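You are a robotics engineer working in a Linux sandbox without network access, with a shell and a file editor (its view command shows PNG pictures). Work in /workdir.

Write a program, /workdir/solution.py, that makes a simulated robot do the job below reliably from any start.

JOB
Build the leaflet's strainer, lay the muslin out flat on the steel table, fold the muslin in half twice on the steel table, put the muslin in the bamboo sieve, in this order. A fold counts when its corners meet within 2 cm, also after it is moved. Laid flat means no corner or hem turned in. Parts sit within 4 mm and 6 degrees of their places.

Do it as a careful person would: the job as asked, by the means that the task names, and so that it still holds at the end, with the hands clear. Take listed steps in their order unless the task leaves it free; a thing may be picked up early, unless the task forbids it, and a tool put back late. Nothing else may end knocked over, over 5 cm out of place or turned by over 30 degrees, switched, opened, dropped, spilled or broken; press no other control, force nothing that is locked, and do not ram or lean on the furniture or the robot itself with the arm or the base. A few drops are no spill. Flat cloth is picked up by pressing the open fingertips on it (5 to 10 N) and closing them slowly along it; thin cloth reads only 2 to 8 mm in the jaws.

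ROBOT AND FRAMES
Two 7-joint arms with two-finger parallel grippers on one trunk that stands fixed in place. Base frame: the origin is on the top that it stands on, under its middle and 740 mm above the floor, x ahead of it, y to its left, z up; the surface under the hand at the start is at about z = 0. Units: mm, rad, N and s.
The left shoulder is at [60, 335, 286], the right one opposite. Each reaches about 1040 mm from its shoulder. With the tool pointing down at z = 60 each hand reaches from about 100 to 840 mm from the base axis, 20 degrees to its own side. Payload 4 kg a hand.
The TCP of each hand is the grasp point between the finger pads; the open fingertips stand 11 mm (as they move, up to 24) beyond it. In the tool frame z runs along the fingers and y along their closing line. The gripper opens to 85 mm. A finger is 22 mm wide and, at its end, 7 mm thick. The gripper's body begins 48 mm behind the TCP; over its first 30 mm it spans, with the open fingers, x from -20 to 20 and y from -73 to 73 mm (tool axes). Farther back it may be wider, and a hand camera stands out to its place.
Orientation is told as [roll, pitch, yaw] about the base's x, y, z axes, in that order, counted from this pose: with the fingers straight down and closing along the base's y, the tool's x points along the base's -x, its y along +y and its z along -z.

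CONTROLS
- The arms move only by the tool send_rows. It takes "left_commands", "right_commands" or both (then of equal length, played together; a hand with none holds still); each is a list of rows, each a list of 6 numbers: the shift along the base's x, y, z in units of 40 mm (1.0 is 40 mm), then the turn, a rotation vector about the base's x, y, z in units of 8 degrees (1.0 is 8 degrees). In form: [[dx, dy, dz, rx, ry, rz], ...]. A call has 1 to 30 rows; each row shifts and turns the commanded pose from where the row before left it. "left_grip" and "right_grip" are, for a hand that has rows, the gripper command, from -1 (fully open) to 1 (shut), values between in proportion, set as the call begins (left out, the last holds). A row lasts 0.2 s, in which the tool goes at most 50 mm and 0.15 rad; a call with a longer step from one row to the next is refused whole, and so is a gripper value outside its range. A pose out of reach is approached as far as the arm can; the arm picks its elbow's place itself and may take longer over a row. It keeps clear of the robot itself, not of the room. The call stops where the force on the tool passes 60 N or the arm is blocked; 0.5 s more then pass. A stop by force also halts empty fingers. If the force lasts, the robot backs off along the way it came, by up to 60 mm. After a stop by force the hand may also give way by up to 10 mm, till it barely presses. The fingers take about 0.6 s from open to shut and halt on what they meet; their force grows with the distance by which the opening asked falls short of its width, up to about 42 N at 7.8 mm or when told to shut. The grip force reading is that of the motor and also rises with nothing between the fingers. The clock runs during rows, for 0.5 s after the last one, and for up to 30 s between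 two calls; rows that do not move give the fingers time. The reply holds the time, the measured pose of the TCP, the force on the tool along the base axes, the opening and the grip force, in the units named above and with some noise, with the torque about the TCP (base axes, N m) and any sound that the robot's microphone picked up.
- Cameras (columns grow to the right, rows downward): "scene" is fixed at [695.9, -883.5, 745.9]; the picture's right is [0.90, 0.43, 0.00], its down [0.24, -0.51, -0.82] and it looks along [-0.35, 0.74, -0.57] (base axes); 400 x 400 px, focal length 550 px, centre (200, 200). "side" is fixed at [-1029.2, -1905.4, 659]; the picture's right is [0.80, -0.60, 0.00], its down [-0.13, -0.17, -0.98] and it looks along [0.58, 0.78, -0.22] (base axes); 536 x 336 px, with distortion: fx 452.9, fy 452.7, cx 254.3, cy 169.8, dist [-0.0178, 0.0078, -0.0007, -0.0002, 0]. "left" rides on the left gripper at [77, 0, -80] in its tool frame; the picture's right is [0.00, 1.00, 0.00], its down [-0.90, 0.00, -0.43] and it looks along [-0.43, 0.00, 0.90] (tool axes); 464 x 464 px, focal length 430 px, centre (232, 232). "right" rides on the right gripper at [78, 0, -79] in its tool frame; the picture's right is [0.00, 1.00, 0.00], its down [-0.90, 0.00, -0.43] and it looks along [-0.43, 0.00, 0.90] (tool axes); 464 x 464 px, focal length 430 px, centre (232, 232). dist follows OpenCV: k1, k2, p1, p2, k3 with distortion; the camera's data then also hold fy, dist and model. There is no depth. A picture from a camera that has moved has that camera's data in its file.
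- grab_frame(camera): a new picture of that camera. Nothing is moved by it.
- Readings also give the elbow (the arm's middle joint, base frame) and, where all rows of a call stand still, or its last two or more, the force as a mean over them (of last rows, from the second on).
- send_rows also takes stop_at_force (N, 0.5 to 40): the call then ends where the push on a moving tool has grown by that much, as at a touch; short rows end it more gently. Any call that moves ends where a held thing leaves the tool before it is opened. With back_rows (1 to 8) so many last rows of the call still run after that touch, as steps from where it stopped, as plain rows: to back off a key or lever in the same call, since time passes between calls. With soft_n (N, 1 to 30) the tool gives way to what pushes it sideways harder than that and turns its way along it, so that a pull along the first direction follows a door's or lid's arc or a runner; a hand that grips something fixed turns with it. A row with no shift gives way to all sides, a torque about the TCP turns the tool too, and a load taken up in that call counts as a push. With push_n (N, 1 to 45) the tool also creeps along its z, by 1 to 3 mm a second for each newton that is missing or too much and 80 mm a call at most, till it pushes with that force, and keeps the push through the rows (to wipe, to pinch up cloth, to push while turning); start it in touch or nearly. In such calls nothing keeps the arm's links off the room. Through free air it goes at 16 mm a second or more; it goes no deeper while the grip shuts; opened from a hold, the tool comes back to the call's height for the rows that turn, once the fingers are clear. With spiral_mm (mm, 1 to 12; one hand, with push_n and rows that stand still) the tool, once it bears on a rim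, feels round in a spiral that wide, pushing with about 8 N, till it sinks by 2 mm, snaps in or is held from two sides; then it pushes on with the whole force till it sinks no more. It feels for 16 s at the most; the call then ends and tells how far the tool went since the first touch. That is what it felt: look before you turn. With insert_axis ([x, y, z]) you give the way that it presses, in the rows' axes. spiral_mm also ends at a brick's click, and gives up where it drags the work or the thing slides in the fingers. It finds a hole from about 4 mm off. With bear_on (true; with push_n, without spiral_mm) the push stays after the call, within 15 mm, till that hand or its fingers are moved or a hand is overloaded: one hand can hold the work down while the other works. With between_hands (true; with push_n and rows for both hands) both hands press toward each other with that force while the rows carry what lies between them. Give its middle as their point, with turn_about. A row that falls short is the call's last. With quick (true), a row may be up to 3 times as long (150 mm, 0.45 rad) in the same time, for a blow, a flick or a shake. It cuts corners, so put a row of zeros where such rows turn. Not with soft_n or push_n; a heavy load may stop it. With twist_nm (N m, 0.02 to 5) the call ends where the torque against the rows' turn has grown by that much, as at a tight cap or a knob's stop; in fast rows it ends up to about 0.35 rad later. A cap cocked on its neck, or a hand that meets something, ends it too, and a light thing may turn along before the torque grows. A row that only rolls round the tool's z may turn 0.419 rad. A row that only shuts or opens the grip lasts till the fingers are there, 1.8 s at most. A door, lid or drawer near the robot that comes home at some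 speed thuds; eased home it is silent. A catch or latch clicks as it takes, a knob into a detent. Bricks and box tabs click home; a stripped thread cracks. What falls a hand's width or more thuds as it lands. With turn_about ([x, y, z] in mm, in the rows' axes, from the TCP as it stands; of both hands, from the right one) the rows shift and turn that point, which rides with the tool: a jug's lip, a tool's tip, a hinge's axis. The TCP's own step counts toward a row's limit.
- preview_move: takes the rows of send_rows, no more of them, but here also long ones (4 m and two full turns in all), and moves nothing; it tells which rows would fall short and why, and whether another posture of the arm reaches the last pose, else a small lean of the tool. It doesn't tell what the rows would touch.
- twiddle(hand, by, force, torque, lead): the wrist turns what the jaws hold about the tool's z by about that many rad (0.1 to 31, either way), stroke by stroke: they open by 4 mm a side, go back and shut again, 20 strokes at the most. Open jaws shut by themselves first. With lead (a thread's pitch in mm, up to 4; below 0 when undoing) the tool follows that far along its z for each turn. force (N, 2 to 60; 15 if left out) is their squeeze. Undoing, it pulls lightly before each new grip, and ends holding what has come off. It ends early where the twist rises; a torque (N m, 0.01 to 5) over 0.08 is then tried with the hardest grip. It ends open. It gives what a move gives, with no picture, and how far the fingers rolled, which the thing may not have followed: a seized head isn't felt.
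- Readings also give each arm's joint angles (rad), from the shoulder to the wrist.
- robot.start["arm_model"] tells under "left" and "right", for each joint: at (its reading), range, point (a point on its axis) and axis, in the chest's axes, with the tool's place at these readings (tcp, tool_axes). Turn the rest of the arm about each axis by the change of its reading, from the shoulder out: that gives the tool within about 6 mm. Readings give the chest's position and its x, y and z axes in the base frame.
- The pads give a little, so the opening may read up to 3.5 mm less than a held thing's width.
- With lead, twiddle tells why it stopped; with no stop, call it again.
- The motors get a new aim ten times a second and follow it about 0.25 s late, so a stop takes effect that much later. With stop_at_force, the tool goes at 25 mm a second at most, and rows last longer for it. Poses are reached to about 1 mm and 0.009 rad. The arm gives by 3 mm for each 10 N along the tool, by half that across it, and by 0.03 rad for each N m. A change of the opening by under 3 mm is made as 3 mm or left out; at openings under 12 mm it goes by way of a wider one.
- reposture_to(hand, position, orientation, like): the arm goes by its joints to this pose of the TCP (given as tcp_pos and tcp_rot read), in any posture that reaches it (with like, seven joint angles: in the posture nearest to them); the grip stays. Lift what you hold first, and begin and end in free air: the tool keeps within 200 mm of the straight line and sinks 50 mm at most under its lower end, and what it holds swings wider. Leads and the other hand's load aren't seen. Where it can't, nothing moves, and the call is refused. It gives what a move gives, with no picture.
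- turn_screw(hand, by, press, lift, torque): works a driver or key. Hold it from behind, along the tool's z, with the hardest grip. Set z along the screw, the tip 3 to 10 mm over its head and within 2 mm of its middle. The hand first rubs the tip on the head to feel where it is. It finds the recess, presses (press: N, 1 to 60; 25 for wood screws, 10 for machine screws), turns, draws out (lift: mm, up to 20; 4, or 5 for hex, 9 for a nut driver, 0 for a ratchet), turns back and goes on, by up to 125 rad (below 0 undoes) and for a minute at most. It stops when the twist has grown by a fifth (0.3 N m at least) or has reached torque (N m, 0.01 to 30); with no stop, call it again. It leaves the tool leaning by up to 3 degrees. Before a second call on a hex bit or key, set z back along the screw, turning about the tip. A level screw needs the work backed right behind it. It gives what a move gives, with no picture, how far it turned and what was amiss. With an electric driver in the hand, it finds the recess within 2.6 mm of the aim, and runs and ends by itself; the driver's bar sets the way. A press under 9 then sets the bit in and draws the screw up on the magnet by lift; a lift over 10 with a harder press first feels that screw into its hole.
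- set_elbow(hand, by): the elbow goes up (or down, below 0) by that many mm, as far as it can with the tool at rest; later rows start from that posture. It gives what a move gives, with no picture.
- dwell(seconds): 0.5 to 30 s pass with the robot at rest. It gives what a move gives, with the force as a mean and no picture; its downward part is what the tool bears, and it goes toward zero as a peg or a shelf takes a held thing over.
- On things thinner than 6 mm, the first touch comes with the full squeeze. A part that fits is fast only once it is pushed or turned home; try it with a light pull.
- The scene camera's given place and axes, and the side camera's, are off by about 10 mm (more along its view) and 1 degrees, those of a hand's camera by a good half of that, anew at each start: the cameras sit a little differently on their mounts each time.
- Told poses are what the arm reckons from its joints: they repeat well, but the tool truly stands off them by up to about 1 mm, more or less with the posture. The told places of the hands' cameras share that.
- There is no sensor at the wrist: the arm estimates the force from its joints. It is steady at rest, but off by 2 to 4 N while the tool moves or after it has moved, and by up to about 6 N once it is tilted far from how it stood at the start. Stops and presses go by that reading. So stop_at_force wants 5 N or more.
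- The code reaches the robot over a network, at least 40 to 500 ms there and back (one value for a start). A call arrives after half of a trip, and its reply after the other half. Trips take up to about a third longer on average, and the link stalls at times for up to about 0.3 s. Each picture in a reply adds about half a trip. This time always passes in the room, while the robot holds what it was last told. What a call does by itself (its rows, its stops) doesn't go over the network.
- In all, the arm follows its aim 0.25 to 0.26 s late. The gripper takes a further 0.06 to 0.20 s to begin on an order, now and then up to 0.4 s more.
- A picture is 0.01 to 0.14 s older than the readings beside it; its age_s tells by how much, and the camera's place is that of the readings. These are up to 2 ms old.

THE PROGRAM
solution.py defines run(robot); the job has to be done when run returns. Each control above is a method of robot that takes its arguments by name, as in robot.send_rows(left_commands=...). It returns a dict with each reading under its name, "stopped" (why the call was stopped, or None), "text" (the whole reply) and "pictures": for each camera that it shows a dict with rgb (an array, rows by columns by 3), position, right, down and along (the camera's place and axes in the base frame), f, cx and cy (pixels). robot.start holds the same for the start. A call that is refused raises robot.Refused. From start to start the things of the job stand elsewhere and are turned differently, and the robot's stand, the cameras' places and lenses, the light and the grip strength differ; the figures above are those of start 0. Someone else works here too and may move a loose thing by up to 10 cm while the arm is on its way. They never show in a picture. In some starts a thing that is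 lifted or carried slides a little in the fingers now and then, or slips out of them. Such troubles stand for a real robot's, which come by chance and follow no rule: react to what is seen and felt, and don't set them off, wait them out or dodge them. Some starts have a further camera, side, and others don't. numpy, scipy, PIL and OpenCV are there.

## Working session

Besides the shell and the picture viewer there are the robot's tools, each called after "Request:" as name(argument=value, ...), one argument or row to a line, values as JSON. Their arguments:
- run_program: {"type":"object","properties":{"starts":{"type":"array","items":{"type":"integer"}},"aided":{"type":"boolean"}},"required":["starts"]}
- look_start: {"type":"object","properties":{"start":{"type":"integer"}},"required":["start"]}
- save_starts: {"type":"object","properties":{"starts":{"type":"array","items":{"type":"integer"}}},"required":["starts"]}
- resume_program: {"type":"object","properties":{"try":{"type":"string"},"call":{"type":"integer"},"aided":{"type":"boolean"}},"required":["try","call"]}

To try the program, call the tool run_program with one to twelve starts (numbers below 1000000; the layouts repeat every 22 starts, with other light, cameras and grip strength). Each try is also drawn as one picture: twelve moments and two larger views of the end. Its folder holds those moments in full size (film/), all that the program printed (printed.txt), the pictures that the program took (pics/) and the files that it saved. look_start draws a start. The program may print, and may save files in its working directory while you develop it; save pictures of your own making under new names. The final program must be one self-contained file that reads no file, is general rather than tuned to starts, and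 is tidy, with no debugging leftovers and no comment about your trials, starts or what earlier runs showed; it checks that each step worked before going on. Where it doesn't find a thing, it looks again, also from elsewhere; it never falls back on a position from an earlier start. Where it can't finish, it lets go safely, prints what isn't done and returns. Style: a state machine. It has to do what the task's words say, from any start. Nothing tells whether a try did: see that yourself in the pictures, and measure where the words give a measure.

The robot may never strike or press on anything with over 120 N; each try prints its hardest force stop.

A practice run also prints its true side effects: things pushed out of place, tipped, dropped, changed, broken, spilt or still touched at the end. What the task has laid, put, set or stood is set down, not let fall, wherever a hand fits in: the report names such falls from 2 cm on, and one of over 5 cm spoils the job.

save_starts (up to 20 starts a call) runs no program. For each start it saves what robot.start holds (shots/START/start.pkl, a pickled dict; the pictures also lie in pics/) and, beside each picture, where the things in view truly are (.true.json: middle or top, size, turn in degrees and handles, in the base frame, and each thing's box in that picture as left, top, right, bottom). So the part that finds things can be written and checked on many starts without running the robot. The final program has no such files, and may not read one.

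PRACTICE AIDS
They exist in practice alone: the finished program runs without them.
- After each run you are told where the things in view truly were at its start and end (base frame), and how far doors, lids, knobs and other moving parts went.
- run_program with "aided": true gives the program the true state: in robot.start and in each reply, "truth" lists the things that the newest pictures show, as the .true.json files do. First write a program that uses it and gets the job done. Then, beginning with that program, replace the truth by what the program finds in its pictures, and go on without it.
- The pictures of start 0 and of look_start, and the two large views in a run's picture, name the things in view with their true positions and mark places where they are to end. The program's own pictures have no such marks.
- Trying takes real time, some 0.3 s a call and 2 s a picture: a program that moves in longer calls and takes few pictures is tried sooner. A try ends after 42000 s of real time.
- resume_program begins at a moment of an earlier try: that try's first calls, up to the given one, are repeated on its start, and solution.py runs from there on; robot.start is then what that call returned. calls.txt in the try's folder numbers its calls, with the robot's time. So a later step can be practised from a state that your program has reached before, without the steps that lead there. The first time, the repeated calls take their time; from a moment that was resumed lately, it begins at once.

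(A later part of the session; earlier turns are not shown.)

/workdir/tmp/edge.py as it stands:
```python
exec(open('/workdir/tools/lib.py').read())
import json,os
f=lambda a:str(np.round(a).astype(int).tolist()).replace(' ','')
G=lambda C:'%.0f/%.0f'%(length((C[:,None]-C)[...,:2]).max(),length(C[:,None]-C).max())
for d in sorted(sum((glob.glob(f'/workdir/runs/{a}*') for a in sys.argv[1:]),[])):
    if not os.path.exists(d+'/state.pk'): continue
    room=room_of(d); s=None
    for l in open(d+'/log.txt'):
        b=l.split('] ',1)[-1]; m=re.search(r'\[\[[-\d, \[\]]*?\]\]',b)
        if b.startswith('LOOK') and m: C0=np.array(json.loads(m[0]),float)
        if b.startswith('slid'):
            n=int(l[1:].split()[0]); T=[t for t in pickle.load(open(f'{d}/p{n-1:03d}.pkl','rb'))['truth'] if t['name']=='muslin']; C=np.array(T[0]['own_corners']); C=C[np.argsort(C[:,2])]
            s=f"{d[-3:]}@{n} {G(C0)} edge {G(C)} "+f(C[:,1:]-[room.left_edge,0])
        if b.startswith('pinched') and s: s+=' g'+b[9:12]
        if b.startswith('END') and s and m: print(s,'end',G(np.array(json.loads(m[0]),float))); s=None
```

Request:
run_program(
  starts=[273,274,275,276,277,278,279,280,281,282,283,284],
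  aided=true,
)

```text
start 273: the program ran to its end; ended at 1113 s after 435 calls; force stops 0; side effects: none; picture: runs/102_start273/film.png
truly, at the start (base frame, mm): sieve batten middle [465.0, 250.0, 13.0], turned -90.0 degrees; sieve batten middle [602.0, 236.0, 13.0], turned 137.0 degrees; bamboo sieve middle [283.0, 208.0, 21.0], turned 72.0 degrees; muslin middle [299.0, -77.0, 16.0], its own corners [[401.0, -110.0, 1.0], [358.0, -21.0, 2.0], [204.0, -40.0, 4.0], [217.0, -161.0, 1.0]], 21% lying open; steel table top [320.0, -54.0, 0.0], turned 90.0 degrees; bamboo sieve top [283.0, 208.0, 4.0], turned -108.0 degrees; strainer leaflet middle [620.0, -113.0, 133.0], turned -93.0 degrees; blue syrup pan middle [340.0, -370.0, 38.0], turned 0.0 degrees; light switch rocker middle [734.0, 150.0, 453.0], turned to 7.0 degrees (shut -7.0, open 7.0)
truly, at the end (base frame, mm): sieve batten middle [341.0, -425.0, 79.0], turned 0.0 degrees; sieve batten middle [340.0, -315.0, 79.0], turned -180.0 degrees; bamboo sieve middle [341.0, -369.0, 104.0], turned 90.0 degrees; muslin middle [338.0, -380.0, 91.0], its own corners [[270.0, -304.0, 93.0], [269.0, -305.0, 92.0], [270.0, -298.0, 92.0], [274.0, -294.0, 88.0]], 25% lying open; steel table top [320.0, -54.0, 0.0], turned 90.0 degrees; bamboo sieve top [341.0, -369.0, 87.0], turned -180.0 degrees; blue syrup pan middle [340.0, -370.0, 38.0], turned 0.0 degrees; light switch rocker middle [734.0, 150.0, 453.0], turned to 7.0 degrees (shut -7.0, open 7.0)
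truly, parts that move: light switch rocker turns from -7 (shut) to 7 (open) degrees: 7 at the start, 7 to 7 on the way, 7 at the end
ADD_BATTEN: stopped in row 5 (right hand): the held thing left the tool; the commanded pose is now the measured one
ADD_BATTEN: stopped in row 5 (left hand): the held thing left the tool; the commanded pose is now the measured one
LAY_OUT: stopped in row 3 (left hand): the held thing left the tool; the commanded pose is now the measured one
Done.

start 274: the program ran to its end; ended at 813 s after 329 calls; force stops 0; side effects: none; picture: runs/102_start274/film.png
truly, at the start (base frame, mm): sieve batten middle [448.0, 312.0, 13.0], turned -98.0 degrees; sieve batten middle [594.0, 312.0, 13.0], turned -66.0 degrees; bamboo sieve middle [244.0, 220.0, 21.0], turned 95.0 degrees; muslin middle [380.0, -42.0, 16.0], its own corners [[486.0, -92.0, 1.0], [465.0, 6.0, 2.0], [295.0, -72.0, 1.0], [323.0, -144.0, 1.0]], 24% lying open; steel table top [320.0, -4.0, 0.0], turned 90.0 degrees; bamboo sieve top [244.0, 220.0, 4.0], turned -85.0 degrees; strainer leaflet middle [600.0, -118.0, 133.0], turned -83.0 degrees; blue syrup pan middle [340.0, -320.0, 38.0], turned 0.0 degrees
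truly, at the end (base frame, mm): sieve batten middle [340.0, -375.0, 79.0], turned 0.0 degrees; sieve batten middle [340.0, -265.0, 79.0], turned 0.0 degrees; bamboo sieve middle [340.0, -319.0, 104.0], turned 90.0 degrees; muslin middle [345.0, -315.0, 91.0], its own corners [[260.0, -242.0, 93.0], [266.0, -243.0, 88.0], [269.0, -248.0, 103.0], [271.0, -244.0, 95.0]], 26% lying open; steel table top [320.0, -4.0, 0.0], turned 90.0 degrees; bamboo sieve top [340.0, -319.0, 87.0], turned -180.0 degrees; blue syrup pan middle [340.0, -320.0, 38.0], turned 0.0 degrees; strainer leaflet middle [600.0, -118.0, 133.0], turned -83.0 degrees
Done.

start 275: the program ran to its end; ended at 861 s after 324 calls; force stops 0; side effects: none; picture: runs/102_start275/film.png
truly, at the start (base frame, mm): sieve batten middle [460.0, 290.0, 13.0], turned -88.0 degrees; sieve batten middle [575.0, 210.0, 13.0], turned -91.0 degrees; bamboo sieve middle [311.0, 260.0, 21.0], turned 3.0 degrees; muslin middle [349.0, 15.0, 15.0], its own corners [[467.0, -4.0, 4.0], [419.0, 71.0, 1.0], [286.0, -18.0, 1.0], [314.0, -83.0, 3.0]], 24% lying open; bamboo sieve top [311.0, 260.0, 4.0], turned -177.0 degrees; light switch rocker middle [734.0, 200.0, 453.0], turned to 7.0 degrees (shut -7.0, open 7.0); strainer leaflet middle [605.0, -160.0, 133.0], turned -92.0 degrees; blue syrup pan middle [340.0, -320.0, 38.0], turned 0.0 degrees
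truly, at the end (base frame, mm): sieve batten middle [340.0, -265.0, 79.0], turned 0.0 degrees; sieve batten middle [341.0, -374.0, 79.0], turned 0.0 degrees; bamboo sieve middle [341.0, -318.0, 104.0], turned 0.0 degrees; muslin middle [351.0, -320.0, 92.0], its own corners [[269.0, -252.0, 88.0], [270.0, -258.0, 100.0], [269.0, -256.0, 96.0], [269.0, -253.0, 93.0]], 25% lying open; steel table top [320.0, -4.0, 0.0], turned 90.0 degrees; bamboo sieve top [341.0, -318.0, 87.0], turned -180.0 degrees; blue syrup pan middle [340.0, -320.0, 38.0], turned 0.0 degrees; strainer leaflet middle [605.0, -160.0, 133.0], turned -92.0 degrees; light switch rocker middle [734.0, 200.0, 453.0], turned to 7.0 degrees (shut -7.0, open 7.0)
truly, parts that move: light switch rocker turns from -7 (shut) to 7 (open) degrees: 7 at the start, 7 to 7 on the way, 7 at the end
ADD_BATTEN: stopped in row 19 (left hand): the held thing left the tool; the commanded pose is now the measured one
Done.

start 276: the program ran to its end; ended at 926 s after 361 calls; force stops 0; side effects: none; picture: runs/102_start276/film.png
truly, at the start (base frame, mm): sieve batten middle [495.0, 222.0, 13.0], turned -89.0 degrees; sieve batten middle [628.0, 295.0, 13.0], turned -80.0 degrees; bamboo sieve middle [269.0, 219.0, 21.0], turned -100.0 degrees; muslin middle [258.0, -27.0, 16.0], its own corners [[380.0, 12.0, 2.0], [315.0, 80.0, 2.0], [193.0, -60.0, 1.0], [263.0, -137.0, 1.0]], 27% lying open; bamboo sieve top [269.0, 219.0, 4.0], turned 80.0 degrees; strainer leaflet middle [602.0, -176.0, 133.0], turned -91.0 degrees; light switch rocker middle [734.0, 200.0, 453.0], turned to 7.0 degrees (shut -7.0, open 7.0); blue syrup pan middle [340.0, -320.0, 38.0], turned 0.0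 degrees
truly, at the end (base frame, mm): sieve batten middle [340.0, -375.0, 79.0], turned 0.0 degrees; sieve batten middle [341.0, -266.0, 79.0], turned 0.0 degrees; bamboo sieve middle [340.0, -320.0, 104.0], turned -89.0 degrees; muslin middle [344.0, -321.0, 90.0], its own corners [[271.0, -244.0, 95.0], [272.0, -258.0, 96.0], [269.0, -250.0, 101.0], [270.0, -241.0, 88.0]], 26% lying open; steel table top [320.0, -4.0, 0.0], turned 90.0 degrees; bamboo sieve top [340.0, -320.0, 87.0], turned -179.0 degrees; blue syrup pan middle [340.0, -320.0, 38.0], turned 0.0 degrees; strainer leaflet middle [602.0, -176.0, 133.0], turned -91.0 degrees; light switch rocker middle [734.0, 200.0, 453.0], turned to 7.0 degrees (shut -7.0, open 7.0)
truly, parts that move: light switch rocker turns from -7 (shut) to 7 (open) degrees: 7 at the start, 7 to 7 on the way, 7 at the end
Done.

start 277: the program ran to its end; ended at 654 s after 283 calls; force stops 0; side effects: none; picture: runs/102_start277/film.png
truly, at the start (base frame, mm): sieve batten middle [452.0, 262.0, 13.0], turned -89.0 degrees; sieve batten middle [556.0, 225.0, 13.0], turned -65.0 degrees; bamboo sieve middle [273.0, 264.0, 21.0], turned 12.0 degrees; muslin middle [288.0, 19.0, 16.0], its own corners [[396.0, 32.0, 4.0], [325.0, 86.0, 1.0], [246.0, -22.0, 12.0], [278.0, -93.0, 1.0]], 23% lying open; steel table top [320.0, -4.0, 0.0], turned 90.0 degrees; bamboo sieve top [273.0, 264.0, 4.0], turned -168.0 degrees; light switch rocker middle [735.0, 200.0, 453.0], turned to 7.0 degrees (shut -7.0, open 7.0); strainer leaflet middle [607.0, -159.0, 133.0], turned -96.0 degrees; blue syrup pan middle [340.0, -320.0, 38.0], turned 0.0 degrees
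truly, at the end (base frame, mm): sieve batten middle [340.0, -375.0, 79.0], turned 0.0 degrees; sieve batten middle [340.0, -266.0, 79.0], turned 0.0 degrees; bamboo sieve middle [340.0, -320.0, 104.0], turned 0.0 degrees; muslin middle [343.0, -320.0, 89.0], its own corners [[262.0, -246.0, 92.0], [266.0, -248.0, 101.0], [269.0, -249.0, 102.0], [268.0, -241.0, 88.0]], 26% lying open; steel table top [320.0, -4.0, 0.0], turned 90.0 degrees; bamboo sieve top [340.0, -320.0, 87.0], turned 180.0 degrees; blue syrup pan middle [340.0, -320.0, 38.0], turned 0.0 degrees; strainer leaflet middle [607.0, -159.0, 133.0], turned -96.0 degrees; light switch rocker middle [735.0, 200.0, 453.0], turned to 7.0 degrees (shut -7.0, open 7.0)
truly, parts that move: light switch rocker turns from -7 (shut) to 7 (open) degrees: 7 at the start, 7 to 7 on the way, 7 at the end
Done.

start 278: the program ran to its end; ended at 925 s after 372 calls; force stops 0; side effects: none; picture: runs/102_start278/film.png
truly, at the start (base frame, mm): sieve batten middle [436.0, 286.0, 13.0], turned -112.0 degrees; sieve batten middle [594.0, 298.0, 13.0], turned 58.0 degrees; bamboo sieve middle [229.0, 214.0, 21.0], turned -89.0 degrees; muslin middle [296.0, -33.0, 15.0], its own corners [[411.0, -34.0, 1.0], [353.0, 38.0, 2.0], [229.0, -60.0, 5.0], [232.0, -128.0, 1.0]], 23% lying open; steel table top [320.0, -4.0, 0.0], turned 90.0 degrees; bamboo sieve top [229.0, 214.0, 4.0], turned 91.0 degrees; strainer leaflet middle [590.0, -178.0, 133.0], turned -91.0 degrees; blue syrup pan middle [340.0, -320.0, 38.0], turned 0.0 degrees; light switch rocker middle [735.0, 200.0, 453.0], turned to 7.0 degrees (shut -7.0, open 7.0)
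truly, at the end (base frame, mm): sieve batten middle [341.0, -375.0, 79.0], turned 180.0 degrees; sieve batten middle [340.0, -264.0, 79.0], turned 0.0 degrees; bamboo sieve middle [340.0, -319.0, 104.0], turned -90.0 degrees; muslin middle [353.0, -327.0, 93.0], its own corners [[269.0, -263.0, 95.0], [269.0, -265.0, 97.0], [271.0, -254.0, 92.0], [262.0, -288.0, 88.0]], 26% lying open; steel table top [320.0, -4.0, 0.0], turned 90.0 degrees; bamboo sieve top [340.0, -319.0, 87.0], turned -180.0 degrees; blue syrup pan middle [340.0, -320.0, 38.0], turned 0.0 degrees; strainer leaflet middle [590.0, -178.0, 133.0], turned -91.0 degrees; light switch rocker middle [735.0, 200.0, 453.0], turned to 7.0 degrees (shut -7.0, open 7.0)
truly, parts that move: light switch rocker turns from -7 (shut) to 7 (open) degrees: 7 at the start, 7 to 7 on the way, 7 at the end
LAY_OUT: stopped in row 3 (left hand): the held thing left the tool; the commanded pose is now the measured one
Done.

start 279: the program ran to its end; ended at 723 s after 321 calls; force stops 0; side effects: none; picture: runs/102_start279/film.png
truly, at the start (base frame, mm): sieve batten middle [442.0, 260.0, 13.0], turned -86.0 degrees; sieve batten middle [590.0, 158.0, 13.0], turned -50.0 degrees; bamboo sieve middle [269.0, 189.0, 21.0], turned 75.0 degrees; muslin middle [382.0, -80.0, 14.0], its own corners [[494.0, -103.0, 1.0], [461.0, -7.0, 1.0], [313.0, -92.0, 1.0], [300.0, -174.0, 1.0]], 26% lying open; steel table top [320.0, -54.0, 0.0], turned 90.0 degrees; bamboo sieve top [269.0, 189.0, 4.0], turned -105.0 degrees; strainer leaflet middle [610.0, -188.0, 133.0], turned -90.0 degrees; light switch rocker middle [734.0, 150.0, 453.0], turned to 7.0 degrees (shut -7.0, open 7.0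); blue syrup pan middle [340.0, -370.0, 38.0], turned 0.0 degrees
truly, at the end (base frame, mm): sieve batten middle [339.0, -425.0, 79.0], turned 0.0 degrees; sieve batten middle [339.0, -315.0, 79.0], turned 0.0 degrees; bamboo sieve middle [339.0, -369.0, 104.0], turned 90.0 degrees; muslin middle [373.0, 322.0, 3.0], its own corners [[396.0, 422.0, -3.0], [394.0, 421.0, -2.0], [390.0, 432.0, 4.0], [401.0, 416.0, 13.0]], 26% lying open; steel table top [320.0, -54.0, 0.0], turned 90.0 degrees; bamboo sieve top [339.0, -369.0, 87.0], turned -180.0 degrees; blue syrup pan middle [340.0, -370.0, 38.0], turned 0.0 degrees; strainer leaflet middle [610.0, -188.0, 133.0], turned -90.0 degrees; light switch rocker middle [734.0, 150.0, 453.0], turned to 7.0 degrees (shut -7.0, open 7.0)
truly, parts that move: light switch rocker turns from -7 (shut) to 7 (open) degrees: 7 at the start, 7 to 7 on the way, 7 at the end
ADD_SIEVE: the sieve is not where it was
STOW: the fingers do not feel four layers at the corner
Done.

start 280: the program ran to its end; ended at 966 s after 378 calls; force stops 0; side effects: none; picture: runs/102_start280/film.png
truly, at the start (base frame, mm): sieve batten middle [442.0, 219.0, 13.0], turned -84.0 degrees; sieve batten middle [590.0, 238.0, 13.0], turned -44.0 degrees; bamboo sieve middle [245.0, 278.0, 21.0], turned 6.0 degrees; muslin middle [298.0, -41.0, 14.0], its own corners [[413.0, -60.0, 3.0], [362.0, 12.0, 2.0], [226.0, -43.0, 1.0], [212.0, -123.0, 1.0]], 23% lying open; steel table top [320.0, -4.0, 0.0], turned 90.0 degrees; bamboo sieve top [245.0, 278.0, 4.0], turned -174.0 degrees; strainer leaflet middle [613.0, -194.0, 133.0], turned -93.0 degrees; light switch rocker middle [735.0, 200.0, 453.0], turned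 to 7.0 degrees (shut -7.0, open 7.0); blue syrup pan middle [340.0, -320.0, 38.0], turned 0.0 degrees
truly, at the end (base frame, mm): sieve batten middle [340.0, -375.0, 79.0], turned 0.0 degrees; sieve batten middle [340.0, -265.0, 79.0], turned 0.0 degrees; bamboo sieve middle [339.0, -319.0, 104.0], turned 0.0 degrees; muslin middle [341.0, -327.0, 92.0], its own corners [[271.0, -248.0, 99.0], [286.0, -240.0, 98.0], [280.0, -249.0, 96.0], [274.0, -244.0, 88.0]], 25% lying open; steel table top [320.0, -4.0, 0.0], turned 90.0 degrees; bamboo sieve top [339.0, -319.0, 87.0], turned -180.0 degrees; blue syrup pan middle [340.0, -320.0, 38.0], turned 0.0 degrees; strainer leaflet middle [613.0, -194.0, 133.0], turned -93.0 degrees; light switch rocker middle [735.0, 200.0, 453.0], turned to 7.0 degrees (shut -7.0, open 7.0)
truly, parts that move: light switch rocker turns from -7 (shut) to 7 (open) degrees: 7 at the start, 7 to 7 on the way, 7 at the end
LAY_OUT: the muslin is not between the fingers
Done.

start 281: the program ran to its end; ended at 749 s after 368 calls; force stops 0; side effects: none; picture: runs/102_start281/film.png
truly, at the start (base frame, mm): sieve batten middle [459.0, 315.0, 13.0], turned -89.0 degrees; sieve batten middle [530.0, 196.0, 13.0], turned 91.0 degrees; bamboo sieve middle [251.0, 209.0, 21.0], turned -94.0 degrees; muslin middle [312.0, -73.0, 16.0], its own corners [[433.0, -80.0, 6.0], [370.0, -15.0, 1.0], [218.0, -80.0, 1.0], [323.0, -198.0, 1.0]], 25% lying open; steel table top [320.0, -4.0, 0.0], turned 90.0 degrees; bamboo sieve top [251.0, 209.0, 4.0], turned 86.0 degrees; strainer leaflet middle [594.0, -169.0, 133.0], turned -86.0 degrees; blue syrup pan middle [340.0, -320.0, 38.0], turned 0.0 degrees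; light switch rocker middle [734.0, 200.0, 453.0], turned to 7.0 degrees (shut -7.0, open 7.0)
truly, at the end (base frame, mm): sieve batten middle [383.0, 314.0, 12.0], turned -90.0 degrees; sieve batten middle [530.0, 196.0, 13.0], turned 91.0 degrees; bamboo sieve middle [251.0, 209.0, 21.0], turned -94.0 degrees; muslin middle [312.0, -73.0, 16.0], its own corners [[433.0, -80.0, 6.0], [370.0, -15.0, 1.0], [218.0, -80.0, 1.0], [323.0, -198.0, 1.0]], 25% lying open; steel table top [320.0, -4.0, 0.0], turned 90.0 degrees; bamboo sieve top [251.0, 209.0, 4.0], turned 86.0 degrees; blue syrup pan middle [340.0, -320.0, 38.0], turned 0.0 degrees; strainer leaflet middle [594.0, -169.0, 133.0], turned -86.0 degrees; light switch rocker middle [734.0, 200.0, 453.0], turned to 7.0 degrees (shut -7.0, open 7.0)
truly, parts that move: light switch rocker turns from -7 (shut) to 7 (open) degrees: 7 at the start, 7 to 7 on the way, 7 at the end
ADD_BATTEN: stopped in row 5 (left hand): the held thing left the tool; the commanded pose is now the measured one
ADD_BATTEN: the fingers met something above the batten
ADD_BATTEN: the fingers met something above the batten
ADD_BATTEN: the fingers met something above the batten
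ADD_BATTEN: the fingers met something above the batten
ADD_BATTEN: the fingers met something above the batten
ADD_BATTEN: the fingers met something above the batten
ADD_BATTEN: the fingers met something above the batten
ADD_BATTEN: the fingers met something above the batten
ADD_BATTEN: the fingers met something above the batten
ADD_BATTEN: the fingers met something above the batten
ADD_BATTEN: the fingers met something above the batten
ADD_BATTEN: the fingers met something above the batten
ADD_BATTEN: the fingers met something above the batten
ADD_BATTEN: the fingers met something above the batten
ADD_BATTEN: the fingers met something above the batten
Not done: building the strainer, laying the muslin out flat, folding the muslin twice, putting the muslin in the sieve.

start 282: the program ran to its end; ended at 917 s after 348 calls; force stops 0; side effects: none; picture: runs/102_start282/film.png
truly, at the start (base frame, mm): sieve batten middle [399.0, 202.0, 13.0], turned -76.0 degrees; sieve batten middle [537.0, 227.0, 13.0], turned -94.0 degrees; bamboo sieve middle [209.0, 152.0, 21.0], turned 5.0 degrees; muslin middle [268.0, -90.0, 17.0], its own corners [[367.0, -131.0, 3.0], [345.0, -59.0, 1.0], [178.0, -75.0, 1.0], [214.0, -183.0, 1.0]], 23% lying open; bamboo sieve top [209.0, 152.0, 4.0], turned -175.0 degrees; strainer leaflet middle [598.0, -168.0, 133.0], turned -94.0 degrees; light switch rocker middle [735.0, 150.0, 453.0], turned to 7.0 degrees (shut -7.0, open 7.0); blue syrup pan middle [340.0, -370.0, 38.0], turned 0.0 degrees
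truly, at the end (base frame, mm): sieve batten middle [340.0, -315.0, 79.0], turned 0.0 degrees; sieve batten middle [340.0, -426.0, 79.0], turned 0.0 degrees; bamboo sieve middle [341.0, -371.0, 104.0], turned 0.0 degrees; muslin middle [342.0, -373.0, 92.0], its own corners [[271.0, -291.0, 95.0], [283.0, -286.0, 93.0], [281.0, -293.0, 101.0], [275.0, -298.0, 97.0]], 25% lying open; steel table top [320.0, -55.0, 0.0], turned 90.0 degrees; bamboo sieve top [341.0, -371.0, 87.0], turned -180.0 degrees; blue syrup pan middle [340.0, -370.0, 38.0], turned 0.0 degrees; strainer leaflet middle [598.0, -168.0, 133.0], turned -94.0 degrees
truly, parts that move: light switch rocker turns from -7 (shut) to 7 (open) degrees: 7 at the start, 7 to 7 on the way, 7 at the end
ADD_SIEVE: the sieve is not where it was
LAY_OUT: stopped in row 3 (left hand): the held thing left the tool; the commanded pose is now the measured one
Done.

start 283: the program ran to its end; ended at 817 s after 319 calls; force stops 0; side effects: none; picture: runs/102_start283/film.png
truly, at the start (base frame, mm): sieve batten middle [437.0, 232.0, 13.0], turned -98.0 degrees; sieve batten middle [608.0, 234.0, 13.0], turned -107.0 degrees; bamboo sieve middle [257.0, 243.0, 21.0], turned -105.0 degrees; muslin middle [359.0, 0.0, 13.0], its own corners [[474.0, -48.0, 1.0], [431.0, 48.0, 1.0], [294.0, 5.0, 7.0], [302.0, -107.0, 1.0]], 28% lying open; bamboo sieve top [257.0, 243.0, 4.0], turned 75.0 degrees; strainer leaflet middle [587.0, -141.0, 133.0], turned -87.0 degrees; blue syrup pan middle [340.0, -320.0, 38.0], turned 0.0 degrees; light switch rocker middle [734.0, 200.0, 453.0], turned to 7.0 degrees (shut -7.0, open 7.0)
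truly, at the end (base frame, mm): sieve batten middle [341.0, -375.0, 79.0], turned 180.0 degrees; sieve batten middle [340.0, -265.0, 79.0], turned -180.0 degrees; bamboo sieve middle [341.0, -319.0, 104.0], turned -90.0 degrees; muslin middle [352.0, -326.0, 90.0], its own corners [[281.0, -246.0, 95.0], [268.0, -259.0, 98.0], [275.0, -257.0, 100.0], [302.0, -267.0, 88.0]], 26% lying open; bamboo sieve top [341.0, -319.0, 87.0], turned 180.0 degrees; blue syrup pan middle [340.0, -320.0, 38.0], turned 0.0 degrees; strainer leaflet middle [587.0, -141.0, 133.0], turned -87.0 degrees; light switch rocker middle [734.0, 200.0, 453.0], turned to 7.0 degrees (shut -7.0, open 7.0)
truly, parts that move: light switch rocker turns from -7 (shut) to 7 (open) degrees: 7 at the start, 7 to 7 on the way, 7 at the end
Done.

start 284: the program ran to its end; ended at 606 s after 233 calls; force stops 0; side effects: none; picture: runs/102_start284/film.png
truly, at the start (base frame, mm): sieve batten middle [380.0, 173.0, 13.0], turned -89.0 degrees; sieve batten middle [500.0, 260.0, 13.0], turned -119.0 degrees; bamboo sieve middle [156.0, 148.0, 21.0], turned 91.0 degrees; muslin middle [295.0, -52.0, 15.0], its own corners [[404.0, -29.0, 12.0], [305.0, 64.0, 10.0], [294.0, -114.0, 29.0], [329.0, -192.0, 1.0]], 24% lying open; steel table top [270.0, -55.0, 0.0], turned 90.0 degrees; bamboo sieve top [156.0, 148.0, 4.0], turned -89.0 degrees; strainer leaflet middle [538.0, -112.0, 133.0], turned -87.0 degrees; blue syrup pan middle [290.0, -370.0, 38.0], turned 0.0 degrees
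truly, at the end (base frame, mm): sieve batten middle [291.0, -425.0, 79.0], turned 0.0 degrees; sieve batten middle [291.0, -315.0, 79.0], turned 180.0 degrees; bamboo sieve middle [292.0, -369.0, 104.0], turned 89.0 degrees; muslin middle [235.0, -63.0, 2.0], its own corners [[357.0, 110.0, 15.0], [366.0, -165.0, 1.0], [123.0, -141.0, 1.0], [60.0, 51.0, 1.0]], 88% lying open; steel table top [270.0, -55.0, 0.0], turned 90.0 degrees; bamboo sieve top [292.0, -369.0, 87.0], turned 179.0 degrees; blue syrup pan middle [290.0, -370.0, 38.0], turned 0.0 degrees; strainer leaflet middle [538.0, -112.0, 133.0], turned -87.0 degrees
ADD_BATTEN: the batten is not where it was
LAY_OUT: the muslin is not between the fingers
ASSESS: the left hand fell short of its place
Done.
```

```bash
cd /workdir; python3 tmp/edge.py 102; for d in runs/102*; do echo "== $d"; grep -E "QUARTERED|slid|deep|\] pinched \[[0-9.]*\] [0-9]|snap c|\] END" $d/log.txt | sed -E 's/^\[[^]]*\] //; s/\[\[[-0-9, ]*\](, \[[-0-9, ]*\])*\]//' | cut -c1-110 | tr '\n' ';'; echo; done; python3 tmp/j3.py 102 | grep -v "end -1"
```

```text
273@394 22/26 edge 22/26 [[15,-29],[35,-20],[33,-15],[33,-13]] g2.5 g2.8 end 12/13
274@287 16/28 edge 16/28 [[25,-24],[39,-10],[34,-7],[38,0]] g2.9 g2.9 end 11/16
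275@283 10/18 edge 10/18 [[31,-20],[37,-15],[38,-12],[40,-5]] g2.9 g3.1 end 6/13
276@320 15/23 edge 15/23 [[29,-18],[34,-5],[27,-2],[37,1]] g2.6 g2.9 end 17/19
277@242 11/24 edge 11/24 [[30,-17],[37,-12],[38,2],[35,6]] g2.3 g2.9 end 8/16
278@332 32/32 edge 32/32 [[27,-7],[20,-4],[30,-1],[30,1]] g1.6 g2.8 end 35/35
279@303 19/21 edge 19/21 [[25,-3],[24,-2],[35,4],[19,13]] g0.0 end 19/21
280@337 14/26 edge 14/26 [[28,-15],[38,-5],[37,3],[35,10]] g2.5 g2.9 end 17/17
282@308 23/28 edge 23/28 [[17,-21],[37,-18],[33,-13],[40,-6]] g2.5 g3.2 end 14/15
283@279 27/27 edge 27/27 [[30,-10],[15,-9],[36,-6],[34,1]] g2.0 g2.9 end 35/36
== runs/102_start273
QUARTERED False;slid [ 1.8 -9.4];deep None [-1.6 -2.1  3.1];pinched [2.5] 20 [-1.7 -1.5  2.7];snap c [(15, -3, 3), (13, -5, 2), (17, -2, 2), (11, 6, 2)];pinched [2.8] 31 [-1.7 -0.4  3.1];snap c [(26, -3, 3), (24, -5, 2), (27, -1, 2), (21, 6, 1)];END ((1.02), ([ 2.8, -4.2, 11.8,  3. ])) [(, 105.0, 0.25, [2, 6, 7, 7, 12, 13])];
== runs/102_start274
QUARTERED True;slid [ 0.5 -8.4];deep None [3.  2.2 3.7];pinched [2.9] 20 [1.3 0.7 3.6];snap c [(16, 1, 2), (11, 6, 2), (14, 0, 3), (11, 8, 3)];pinched [2.9] 31 [1.1 1.4 7.5];snap c [(27, 0, 1), (14, 0, 1), (25, 0, 2), (23, 7, 2)];END ((1.05), ([ 7. ,  6.7,  7.6, -1.5])) [(, 103.0, 0.26, [8, 9, 9, 11, 15, 16])];
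== runs/102_start275
QUARTERED True;slid [ 0.9 -8.5];deep None [-1.8  5.4 -2.4];pinched [2.9] 20 [-1.8  2.3 -2.6];snap c [(13, 4, 1), (16, 0, 3), (17, 2, 2), (16, 3, 2)];pinched [3.1] 31 [-2.7  3.4 -2.1];snap c [(23, 5, 1), (28, 0, 3), (28, 3, 2), (27, 4, 2)];END ((1.02), ([ 0.2,  3.6,  6.4, -1.2])) [(, 106.0, 0.25, [4, 5, 5, 9, 9, 13])];
== runs/102_start276
QUARTERED False;QUARTERED False;QUARTERED False;slid [ 0.7 -7.8];deep None [ 1.1 -0.8  2.1];pinched [2.6] 20 [ 1.9 -1.6  2.6];snap c [(12, 9, 2), (2, -2, 2), (14, 0, 2), (11, 10, 1)];pinched [2.9] 31 [ 1.8 -0.4  2.1];snap c [(22, 8, 2), (13, -3, 2), (24, 0, 3), (22, 9, 1)];END ((1.06), ([3.5, 3.5, 8. , 8.1])) [(, 103.0, 0.26, [8, 9, 10, 14, 16, 19])];
== runs/102_start277
QUARTERED False;QUARTERED True;slid [ 2.1 -9. ];deep None [-0.5 -1.   1.3];pinched [2.3] 20 [-0.9 -3.   1.3];snap c [(14, -1, 0), (14, 3, 1), (11, 5, 1), (10, 9, 0)];pinched [2.9] 31 [-0.6 -1.   1.2];snap c [(26, -2, 2), (25, 2, 3), (22, 4, 4), (21, 8, 2)];END ((1.06), ([5.1, 3.5, 7.9, 6.6])) [(, 102.0, 0.26, [3, 9, 10, 13, 15, 16])];
== runs/102_start278
QUARTERED False;slid [ 1.9 -7.7];deep None [ 0.9  2.  -1.5];pinched [1.6] 20 [ 1.7  2.4 -0.9];snap c [(5, 5, 2), (6, 2, 2), (4, 16, 2), (-4, -15, -5)];pinched [2.8] 31 [ 2.1  3.1 -2.7];snap c [(17, 6, 2), (18, 3, 3), (15, 16, 1), (8, -17, -3)];END ((1.07), ([-0.8,  5.9,  7.2,  9.2])) [(, 111.0, 0.26, [3, 10, 12, 26, 27, 35])];
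== runs/102_start279
QUARTERED True;slid [  7.2 -13.4];deep None [0.  1.8 2. ];pinched [0.0] 20 [-0.7 -0.5  2. ];snap c [(0, 35, -3), (0, 33, -2), (10, 29, 4), (-5, 40, 13)];END None [(, 20.0, 0.26, [2, 13, 14, 17, 18, 21])];
== runs/102_start280
QUARTERED False;slid [-0.1 -8.3];deep None [1.3 1.9 6.1];pinched [2.5] 20 [-0.2  1.9  5.5];snap c [(15, -5, 2), (15, 18, 5), (12, 4, 3), (8, 5, 2)];pinched [2.9] 31 [1.1 2.2 5.5];snap c [(26, -4, 2), (26, 18, 6), (23, 5, 3), (19, 5, 1)];END ((1.05), ([1.9, 3.9, 8.5, 3.9])) [(, 104.0, 0.25, [10, 11, 11, 12, 16, 17])];
== runs/102_start281

== runs/102_start282
QUARTERED True;slid [ 0.3 -9.4];deep None [ 2.3  6.8 -1.3];pinched [2.5] 20 [ 2.8  7.6 -1.5];snap c [(17, -1, 1), (2, 4, 1), (17, 2, 2), (13, -5, 1)];pinched [3.2] 31 [ 2.5  8.3 -2.3];snap c [(29, 0, 1), (14, 4, 1), (28, 3, 3), (24, -4, 2)];END ((1.05), ([5.7, 2.5, 9.6, 7.9])) [(, 113.0, 0.25, [8, 9, 11, 12, 13, 15])];
== runs/102_start283
QUARTERED False;QUARTERED False;slid [ 1.  -7.6];deep None [ 0.1 -0.8  3.1];pinched [2.0] 20 [ 0.6 -1.9  3.8];snap c [(8, 16, 2), (12, -4, 2), (9, -1, 2), (-7, 13, -4)];pinched [2.9] 31 [-0.4 -1.2  4.7];snap c [(19, 16, 1), (24, -4, 1), (20, -1, 2), (-9, 14, -1)];END ((1.08), ([3.7, 3.9, 9.7, 9.7])) [(, 101.0, 0.26, [8, 13, 19, 31, 31, 36])];
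== runs/102_start284
END None [(, 18.0, 0.88, [202, 244, 276, 303, 343, 375])];
102.275@271 ex  1 fan  3 fk  3 bl  6 w 2  1  1 dent 10 rise 11 | r  4 t  5 z  9   6/11 end 13 
102.274@275 ex  5 fan  5 fk  0 bl  6 w 5  2  2 dent 10 rise 11 | r  6 t  8 z 10   8/12 end 16 
102.282@295 ex  4 fan  5 fk -4 bl  8 w 5  7 11 dent 11 rise 11 | r 12 t  8 z  9  13/15 end 15 
102.276@310 ex  5 fan  6 fk  6 bl 16 w13 12 12 dent 14 rise -1 | r 10 t 13 z 12  16/17 end 19 
102.280@327 ex  6 fan  9 fk  9 bl 13 w 7  5  9 dent 13 rise -1 | r  5 t 14 z 13  15/16 end 17 
102.277@230 ex 10 fan 12 fk 12 bl  9 w 4  0  3 dent 11 rise 13 | r  7 t 10 z 16  10/17 end 16 
102.273@384 ex  7 fan 13 fk 13 bl  8 w 5  6  6 dent 11 rise -1 | r  4 t 13 z  4  13/13 end 13 
102.283@269 ex 10 fan 16 fk 16 bl 18 w15 13 13 dent 17 rise -1 | r 21 t 20 z  8  27/28 end 36 ***
102.278@322 ex 13 fan 19 fk 19 bl 29 w24 29 31 dent 21 rise -1 | r  9 t 31 z  5  31/31 end 35 ***
```

```bash
cd /workdir; cat src/50_strainer.py
```

```text
# ---------------------------------------------------------------- the strainer

# Where the leaflet puts the parts, in the pan's frame.
SEATS = {BATTEN: (pose(0, -55, 66), pose(0, 55, 66)), SIEVE: (pose(0, 0, 83),)}
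GRIPPED_WIDTH = {"batten": (12, 22), "sieve": (4.5, 11)}
BATTEN_LIES = ((BATTEN, 0), (BATTEN_OVERTURNED, 0), (BATTEN_ON_ITS_SIDE, 0), (BATTEN_ON_ITS_SIDE, 180), (BATTEN_ASLANT, 0))
PART_OPENING = 32
TOPPLING_LEAN = 46
# Views of the table (x, y, yaw, tilt), for the left and the right camera together.
LOOKOUTS = (((510, 290, 150, 0), (400, -280, 240, 10)), ((240, 270, 150, 25), (330, -20, 270, 10)))
MORE_LOOKOUTS = (((560, 200, 210, 0), (200, -250, 210, 30)), ((220, 60, 180, 25), (530, -400, 180, 0)))


def lookout(x, y, yaw, tilt):
    return eye_pose((x, y, 0), 540, yaw, tilt)


def holds_of(shape):
    """The ways to grip a part, as the hand's pose in its frame."""
    for flip, pitch in itertools.product((0, 180), (0, 10, -10, 20, -20, 28, -28)):
        tips = 24 * np.cos(np.radians(pitch)) + 11 * abs(np.sin(np.radians(pitch)))
        if shape is BATTEN:
            yield from (pose(x, 0, tips + 3, flip, pitch) for x in (0, 20, -20, 40, -40, 70, -70))
        else:
            yield from (pose(*103.5 * direction(wall), tips + 11, wall + 90 + flip, pitch) for wall in range(0, 360, 90))


def balls_of(thing, holder):
    """Balls along a part's lower edges, in the frame of the hand that holds it."""
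    x, y, _ = thing.shape.size / 2 - 8
    points = [(a, b, 12) for a in np.linspace(-x, x, 7) for b in np.linspace(-y, y, int(y / 30) + 2)]
    return np.column_stack([to_local(holder, to_base(thing.pose, points)), np.full(len(points), 12)])


class Strainer:
    """Finds the pan, the battens and the sieve, and puts them together."""

    def __init__(self, arms, room):
        self.arms, self.room = arms, room
        self.pan = self.leaflet = None
        self.parts = {BATTEN: [], SIEVE: []}
        self.tolerance = 3.0

    def sweep(self, lookouts):
        return [view for pair in lookouts
                for view in self.arms.look_from({hand: lookout(*where) for hand, where in zip(HANDS, pair)})]

    def survey(self):
        """Learns how the cameras sit, from the pan and the sieve, and where the leaflet and the table's edges are."""
        arms = self.arms
        for hand, where in zip(HANDS, LOOKOUTS[0]):
            arms.mounts[hand][:] = 0
            arms.reposture(hand, lookout(*where))
        views = self.sweep(LOOKOUTS)
        marks = candidates(SIEVE, views, count=1) + candidates(PAN, views, count=1)
        if len(marks) < 2:
            raise Setback("the pan or the sieve is not in view")
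        for turn, distance in ((-80, 340), (0, 440), (80, 340)):
            views += arms.look_from({
                hand: arms.viewpoint(hand, at_height(mark.pose, mark.shape.size[2]), distance,
                                     180 + SIDE[hand] * turn + np.arange(-30, 31, 15), (0, 12, 25, 35))
                for hand, mark in zip(HANDS, marks)})
        fit(marks, views, (26, 20, 14, 7, 4, 3), MOUNT_PLAY)
        if min(mark.match for mark in marks) < 0.7:
            raise Setback("the pictures of the pan and the sieve do not agree")
        self.pan = marks[1]
        arms.casts = {hand: np.median([view.cast for view in views if view.hand == hand], axis=0) for hand in HANDS}
        self.leaflet = find_leaflet(views) or find_leaflet(views + self.sweep(MORE_LOOKOUTS))
        if self.leaflet is None:
            raise Setback("the leaflet is not in view")
        table = find_table(views, self.leaflet)
        if table is None:
            raise Setback("the steel table is not in view")
        self.room.wall, self.room.right_edge, self.room.left_edge = table
        self.room.things = [self.leaflet, self.pan]

    def inspect_pan(self):
        """Measures the pan and whatever lies on it."""
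        self.arms.park("left")
        top = at_height(self.pan.pose, 75)
        views = [self.arms.look_at("right", top - [0, 45, 0], 370, [270], [tilt]) for tilt in (0, 52)]
        for view in views:
            view.mount = view.mount.copy()
        for shape in (SIEVE, BATTEN):
            found = find(shape, views, SEATS[shape][0][2], ANYHOW)
            self.parts[shape] = [part for part in found if part.pose[2] > 40 and length(part.pose[:2] - top[:2]) < 110]
            if self.parts[SIEVE]:
                break
        pan, uppermost = Thing(PAN, self.pan.pose.copy()), self.parts[SIEVE] or self.parts[BATTEN]
        fit([pan], [view.without(uppermost) for view in views], (9, 5, 3), AIM_PLAY)
        for part in uppermost:
            fit([part], views, (6, 4, 3))
        note('panfit', pan.pose, pan.seen, pan.match)
        if pan.match < 0.55 or length(pan.pose - self.pan.pose) > 12:
            self.pan = (candidates(PAN, self.sweep(LOOKOUTS), count=1) or [self.pan])[0]
            raise Setback("the pan is not where it was")
        self.pan = pan
        self.update_room()

    def find_loose_parts(self):
        """Looks over the table for the parts that are not on the pan and, where none lies flat, for one that leans on something."""
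        views, loose = [], {}
        for lookouts in (LOOKOUTS, MORE_LOOKOUTS):
            for view in self.sweep(lookouts):
                for solid in (self.leaflet.solids(8)[0], self.pan.solids(18)[0]):
                    view.hide(solid)
                views.append(view)
            loose = {shape: find(shape, views)[:len(seats) - len(self.parts[shape])] for shape, seats in SEATS.items()}
            if all(len(self.parts[shape] + loose[shape]) == len(seats) for shape, seats in SEATS.items()):
                break
        for shape, seats in SEATS.items():
            if len(self.parts[shape]) < len(seats):
                self.parts[shape] += loose[shape] or find(shape, views, 10, LEANING + pose(roll=20 * (shape is SIEVE)))[:1]
        self.update_room()

    def update_room(self):
        self.room.things = [self.leaflet, self.pan] + self.parts[BATTEN] + self.parts[SIEVE]

    def sits(self, part, seat):
        off = part.pose - placed(self.pan.pose, seat)
        return length(off[:2]) < self.tolerance and abs(off[2]) < 3.5 and abs(wrap(off[3], part.shape.period)) < 3

    def free_seats(self, shape):
        return [seat for seat in SEATS[shape] if not any(self.sits(part, seat) for part in self.parts[shape])]

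    def plan(self, part, seat, hands=HANDS):
        """The easiest way to bring the part to its seat: the cost, the hand, its hold and the seat, turned to suit."""
        def cost(hand, p, ignore):
            tight = max(0, 8 - self.room.clearance(hand_balls(p, PART_OPENING), ignore))
            return max(strain(hand, p), strain(hand, p + pose(z=max(40, 140 - p[2])))) ** 3 + tight / 8

        plans = []
        for hand, hold in itertools.product(hands, holds_of(part.shape)):
            pick = unwound(hand, placed(part.pose, hold))
            awkward = cost(hand, pick, [part]) + abs(hold[4]) / 200 + abs(hold[0]) / 150 * (part.shape is BATTEN)
            for turned in (seat - pose(yaw=hold[3]), seat - pose(yaw=hold[3] + 180)):
                put = unwound(hand, placed(placed(self.pan.pose, turned), hold))
                plans.append((awkward + cost(hand, put, [part, self.pan] + self.parts[BATTEN]) + abs(put[3] - pick[3]) / 900,
                              hand, hold, turned))
        return min(plans, key=lambda plan: plan[0])

    def add(self, shape):
        """Puts one more part of this shape in its place."""
        self.find_loose_parts()
        seats = self.free_seats(shape)
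        parts = [part for part in self.parts[shape] if not any(self.sits(part, seat) for seat in SEATS[shape])]
        if not parts:
            raise Setback(f"no loose {shape.name} is in view")
        pairings = [[(part, self.plan(part, seat)) for part, seat in zip(parts, order)] for order in itertools.permutations(seats)]
        pairing = min(pairings, key=lambda pairs: sum(plan[0] for _, plan in pairs))
        part, (_, hand, hold, seat) = min(pairing, key=lambda pair: pair[0].pose[0] - 10 * pair[0].pose[2])
        self.arms.park(OTHER[hand])
        self.examine(hand, part)
        if part.shape is not shape or shape is BATTEN and 3 < part.pose[2] < 60:
            return self.tip_over(part)
        if shape is BATTEN and self.room.clearance(hand_balls(placed(part.pose, hold), PART_OPENING), [part, self.pan]) < 1:
            return self.drag_clear(hand, part)
        grasp = self.pick(hand, part, hold)
        try:
            self.seat(hand, part, grasp, seat)
        except Slipped:
            raise
        except Setback:
            self.put_back(hand, part, grasp)
            raise

    def examine(self, hand, part):
        """Measures a part from close by and, for a batten, tells from aside which way up it lies."""
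        lies = BATTEN_LIES if part.shape is BATTEN else [(part.shape, 0)]
        guesses, matches = [Thing(shape, part.pose + pose(yaw=turn)) for shape, turn in lies], 0
        views = [self.arms.look_at(hand, part.pose[:3], 330, part.pose[YAW] + np.array([60, 90, 120, 240, 270, 300]), tilts)
                 for tilts in [(45, 35)] * (part.shape is BATTEN) + [(0, 12, 25)]]
        for chosen in (views[:1], views[-1:], views, views[-1:]):
            for guess in guesses:
                fit([guess], chosen)
            matches += len(chosen) * np.array([guess.match for guess in guesses])
        note('examine', matches * 100, true('batten'))
        best = guesses[matches.argmax()]
        part.shape, part.pose = best.shape, best.pose
        if best.match < 0.5:
            raise Setback(f"the {part.shape.name} is not where it was")

    def drag_clear(self, hand, batten):
        """Slides a batten away from what lies too close beside it for the fingers."""
        side = max((1, -1), key=lambda side: self.room.distances(to_base(batten.pose, [[0, 30 * side, 12]]), [batten])[0])
        presses = [unwound(hand, holding(placed(placed(batten.pose, pose(z=17, roll=-15 * side)), pose(yaw=flip))))
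                   for flip in (0, 180)]
        press = min(presses, key=lambda p: strain(hand, p))
        self.arms.drag(hand, [press, press + pose(*30 * side * across(direction(batten.pose[YAW])))], 0)

    def plan_tipping(self, batten):
        """The easiest way to stand a batten on its edge in a free place: the hand, its hold and its leaning pose."""
        room, (_, bar, (_, top)) = self.room, batten.shape.boxes[0]
        edge, footprint = pose(0, -batten.shape.size[1] / 2), between(np.array([-150, -12, 12]), [135, -12, 12], 19)
        places = Grid((room.wall - 380, room.left_edge - 310), (room.wall - 50, room.left_edge - 50), 40).points
        plans, lean = [], TOPPLING_LEAN * (batten.shape is not BATTEN)
        for place, yaw in itertools.product(places.reshape(-1, 2), range(0, 360, 30)):
            points = to_base(pose(*place, 0, yaw), footprint)
            if min(room.distances(points, [batten]).min(), room.left_edge - points[:, 1].max()) > 40:
                for hand, flip in itertools.product(HANDS, (0, 180)):
                    hold = pose(0, np.mean(bar), top + 15, flip)
                    grasp = unwound(hand, placed(batten.pose, hold))
                    leaning = unwound(hand, placed(pose(*place, 0, yaw, 0, lean), seen_from(edge, hold)))
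                    cost = awkwardness(room, {hand: leaning}, [batten]) + strain(hand, grasp) ** 4
                    plans.append((cost + length(leaning - grasp) / 900, hand, hold, leaning))
        if not plans:
            raise Setback("there is no room for setting a batten upright")
        note('tip over', min(plans, key=lambda plan: plan[0]))
        return min(plans, key=lambda plan: plan[0])[1:]

    def tip_over(self, batten):
        """Lays a batten in a free place. One that is not upright is leant past its balance there, and topples by a quarter turn."""
        arms, (hand, hold, leaning) = self.arms, self.plan_tipping(batten)
        arms.park(OTHER[hand])
        grasp = self.pick(hand, batten, hold)
        self.carry(hand, batten, grasp, leaning + pose(z=110))
        arms.move({hand: leaning + pose(z=12)}, step=25)
        arms.move({hand: leaning}, step=3, stop_at_force=8)
        arms.grip([hand], arms.opening(hand) + 7, rest=1)
        arms.move({hand: [placed(arms.pose(hand), pose(z=back)) for back in (5, 10, 15, 20)]})
        arms.shift([hand], (0, 0, 100), step=25)

    def pick(self, hand, part, hold):
        arms = self.arms
        grasp = unwound(hand, placed(part.pose, hold))
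        arms.travel({hand: grasp + pose(z=75)}, PART_OPENING)
        close_up = Thing(part.shape, part.pose.copy(), pose(6, 6, 0.01, 2, 0.01, 0.01))
        fit([close_up], [arms.look(hand)])
        note('close up', close_up.seen, close_up.match)
        if close_up.match < 0.4 or length(close_up.pose - part.pose) > 10:
            raise Setback(f"the {part.shape.name} is not where it was")
        arms.move({hand: grasp + pose(z=40)}, rest=0)
        if arms.move({hand: grasp}, step=5, stop_at_force=12):
            raise Setback(f"the fingers met something above the {part.shape.name}")
        arms.grip([hand], 0, rest=1)
        self.check_grip(hand, part)
        return grasp

    def check_grip(self, hand, part):
        low, high = GRIPPED_WIDTH[part.shape.name]
        if not low < self.arms.opening(hand) < high:
            raise Slipped(f"the {part.shape.name} is not between the fingers")

    def carry(self, hand, part, grasp, goal):
        arms = self.arms
        up = arms.pose(hand)
        up[2] = max(goal[2], up[2] + 30)
        arms.move({hand: up}, step=35)
        arms.move(arms.route({hand: goal}, load=balls_of(part, grasp), ignore=[part]), step=35, rest=2)
        self.check_grip(hand, part)
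        arms.check_arrival({hand: goal})

    def measure_held(self, hand, part, grasp):
        """Looks with the other camera where the held part and the pan under it are."""
        arms, watcher = self.arms, OTHER[hand]
        expected = placed(arms.pose(hand), seen_from(grasp, part.pose))
        view = arms.look_at(watcher, at_height(expected, 110), 420, [180 + 90 * SIDE[watcher]], [45])
        arms.park(watcher)
        along = direction(arms.pose(hand)[3])
        slides = [(other.pose - expected)[:2] @ along for other in candidates(part.shape, [view], expected[2])]
        play = pose(*(0.1 + 20 * np.abs(along)), 3, 0.05, 5, 5 if part.shape is SIEVE else 0.01)
        guesses = [Thing(part.shape, expected + pose(*slide * along), play)
                   for slide in [0] + slides if abs(slide) < 110]
        for guess in guesses:
            fit([guess], [view], (16, 10, 5, 3))
        held = max(guesses, key=lambda guess: guess.match)
        for solid in held.solids():
            view.hide(solid)
        pan = Thing(PAN, self.pan.pose.copy(), pose(3, 4, 0.01, 0.05, 0.01, 0.01))
        fit([pan], [view], (6, 4, 3))
        pan.pose[1:] = self.pan.pose[1:]
        note('held', [(g.pose, round(g.match, 2)) for g in guesses], 'expected', expected, 'pan', pan.pose[:2], pan.match, true('sieve'))
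        if pan.match < 0.35 or held.match < 0.45:
            raise Setback(f"the pan or the held {part.shape.name} is not where it was")
        return held, pan

    def seat(self, hand, part, grasp, seat):
        """Lowers the part into its seat, and feels for the notches if it stops short of them."""
        arms = self.arms
        hover = placed(placed(self.pan.pose, seat), seen_from(part.pose, grasp)) + pose(z=50)
        self.carry(hand, part, grasp, unwound(hand, hover))
        held, pan = self.measure_held(hand, part, grasp)
        goal = placed(placed(pan.pose, seat), seen_from(held.pose, arms.pose(hand)))
        goal[3] = arms.pose(hand)[3] + wrap(goal[3] - arms.pose(hand)[3])
        for above in (22, 14):
            arms.move({hand: goal + pose(z=above)}, step=15)
        arms.check_arrival({hand: goal + pose(z=above)})
        touched = arms.move({hand: goal - pose(z=2)}, step=3, stop_at_force=8)
        note('touched', hand, goal, touched, arms.pose(hand) - goal, arms.force(hand), true('sieve'))
        if part.shape is BATTEN and arms.pose(hand)[2] > goal[2] + 3:
            arms.shift([hand], (0, 0, 0), push_n=8, spiral_mm=4, insert_axis=[0, 0, -1])
            note('spiral', arms.pose(hand) - goal, true('sieve'))
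        self.let_go(hand)

    def put_back(self, hand, part, grasp):
        self.arms.park(OTHER[hand])
        self.carry(hand, part, grasp, grasp + pose(z=110))
        self.arms.move({hand: grasp + pose(z=20)})
        self.arms.move({hand: grasp}, step=4, stop_at_force=9)
        self.let_go(hand)

    def let_go(self, hand):
        self.arms.grip([hand], PART_OPENING, rest=1)
        self.arms.shift([hand], (0, 0, 70), step=25)
```

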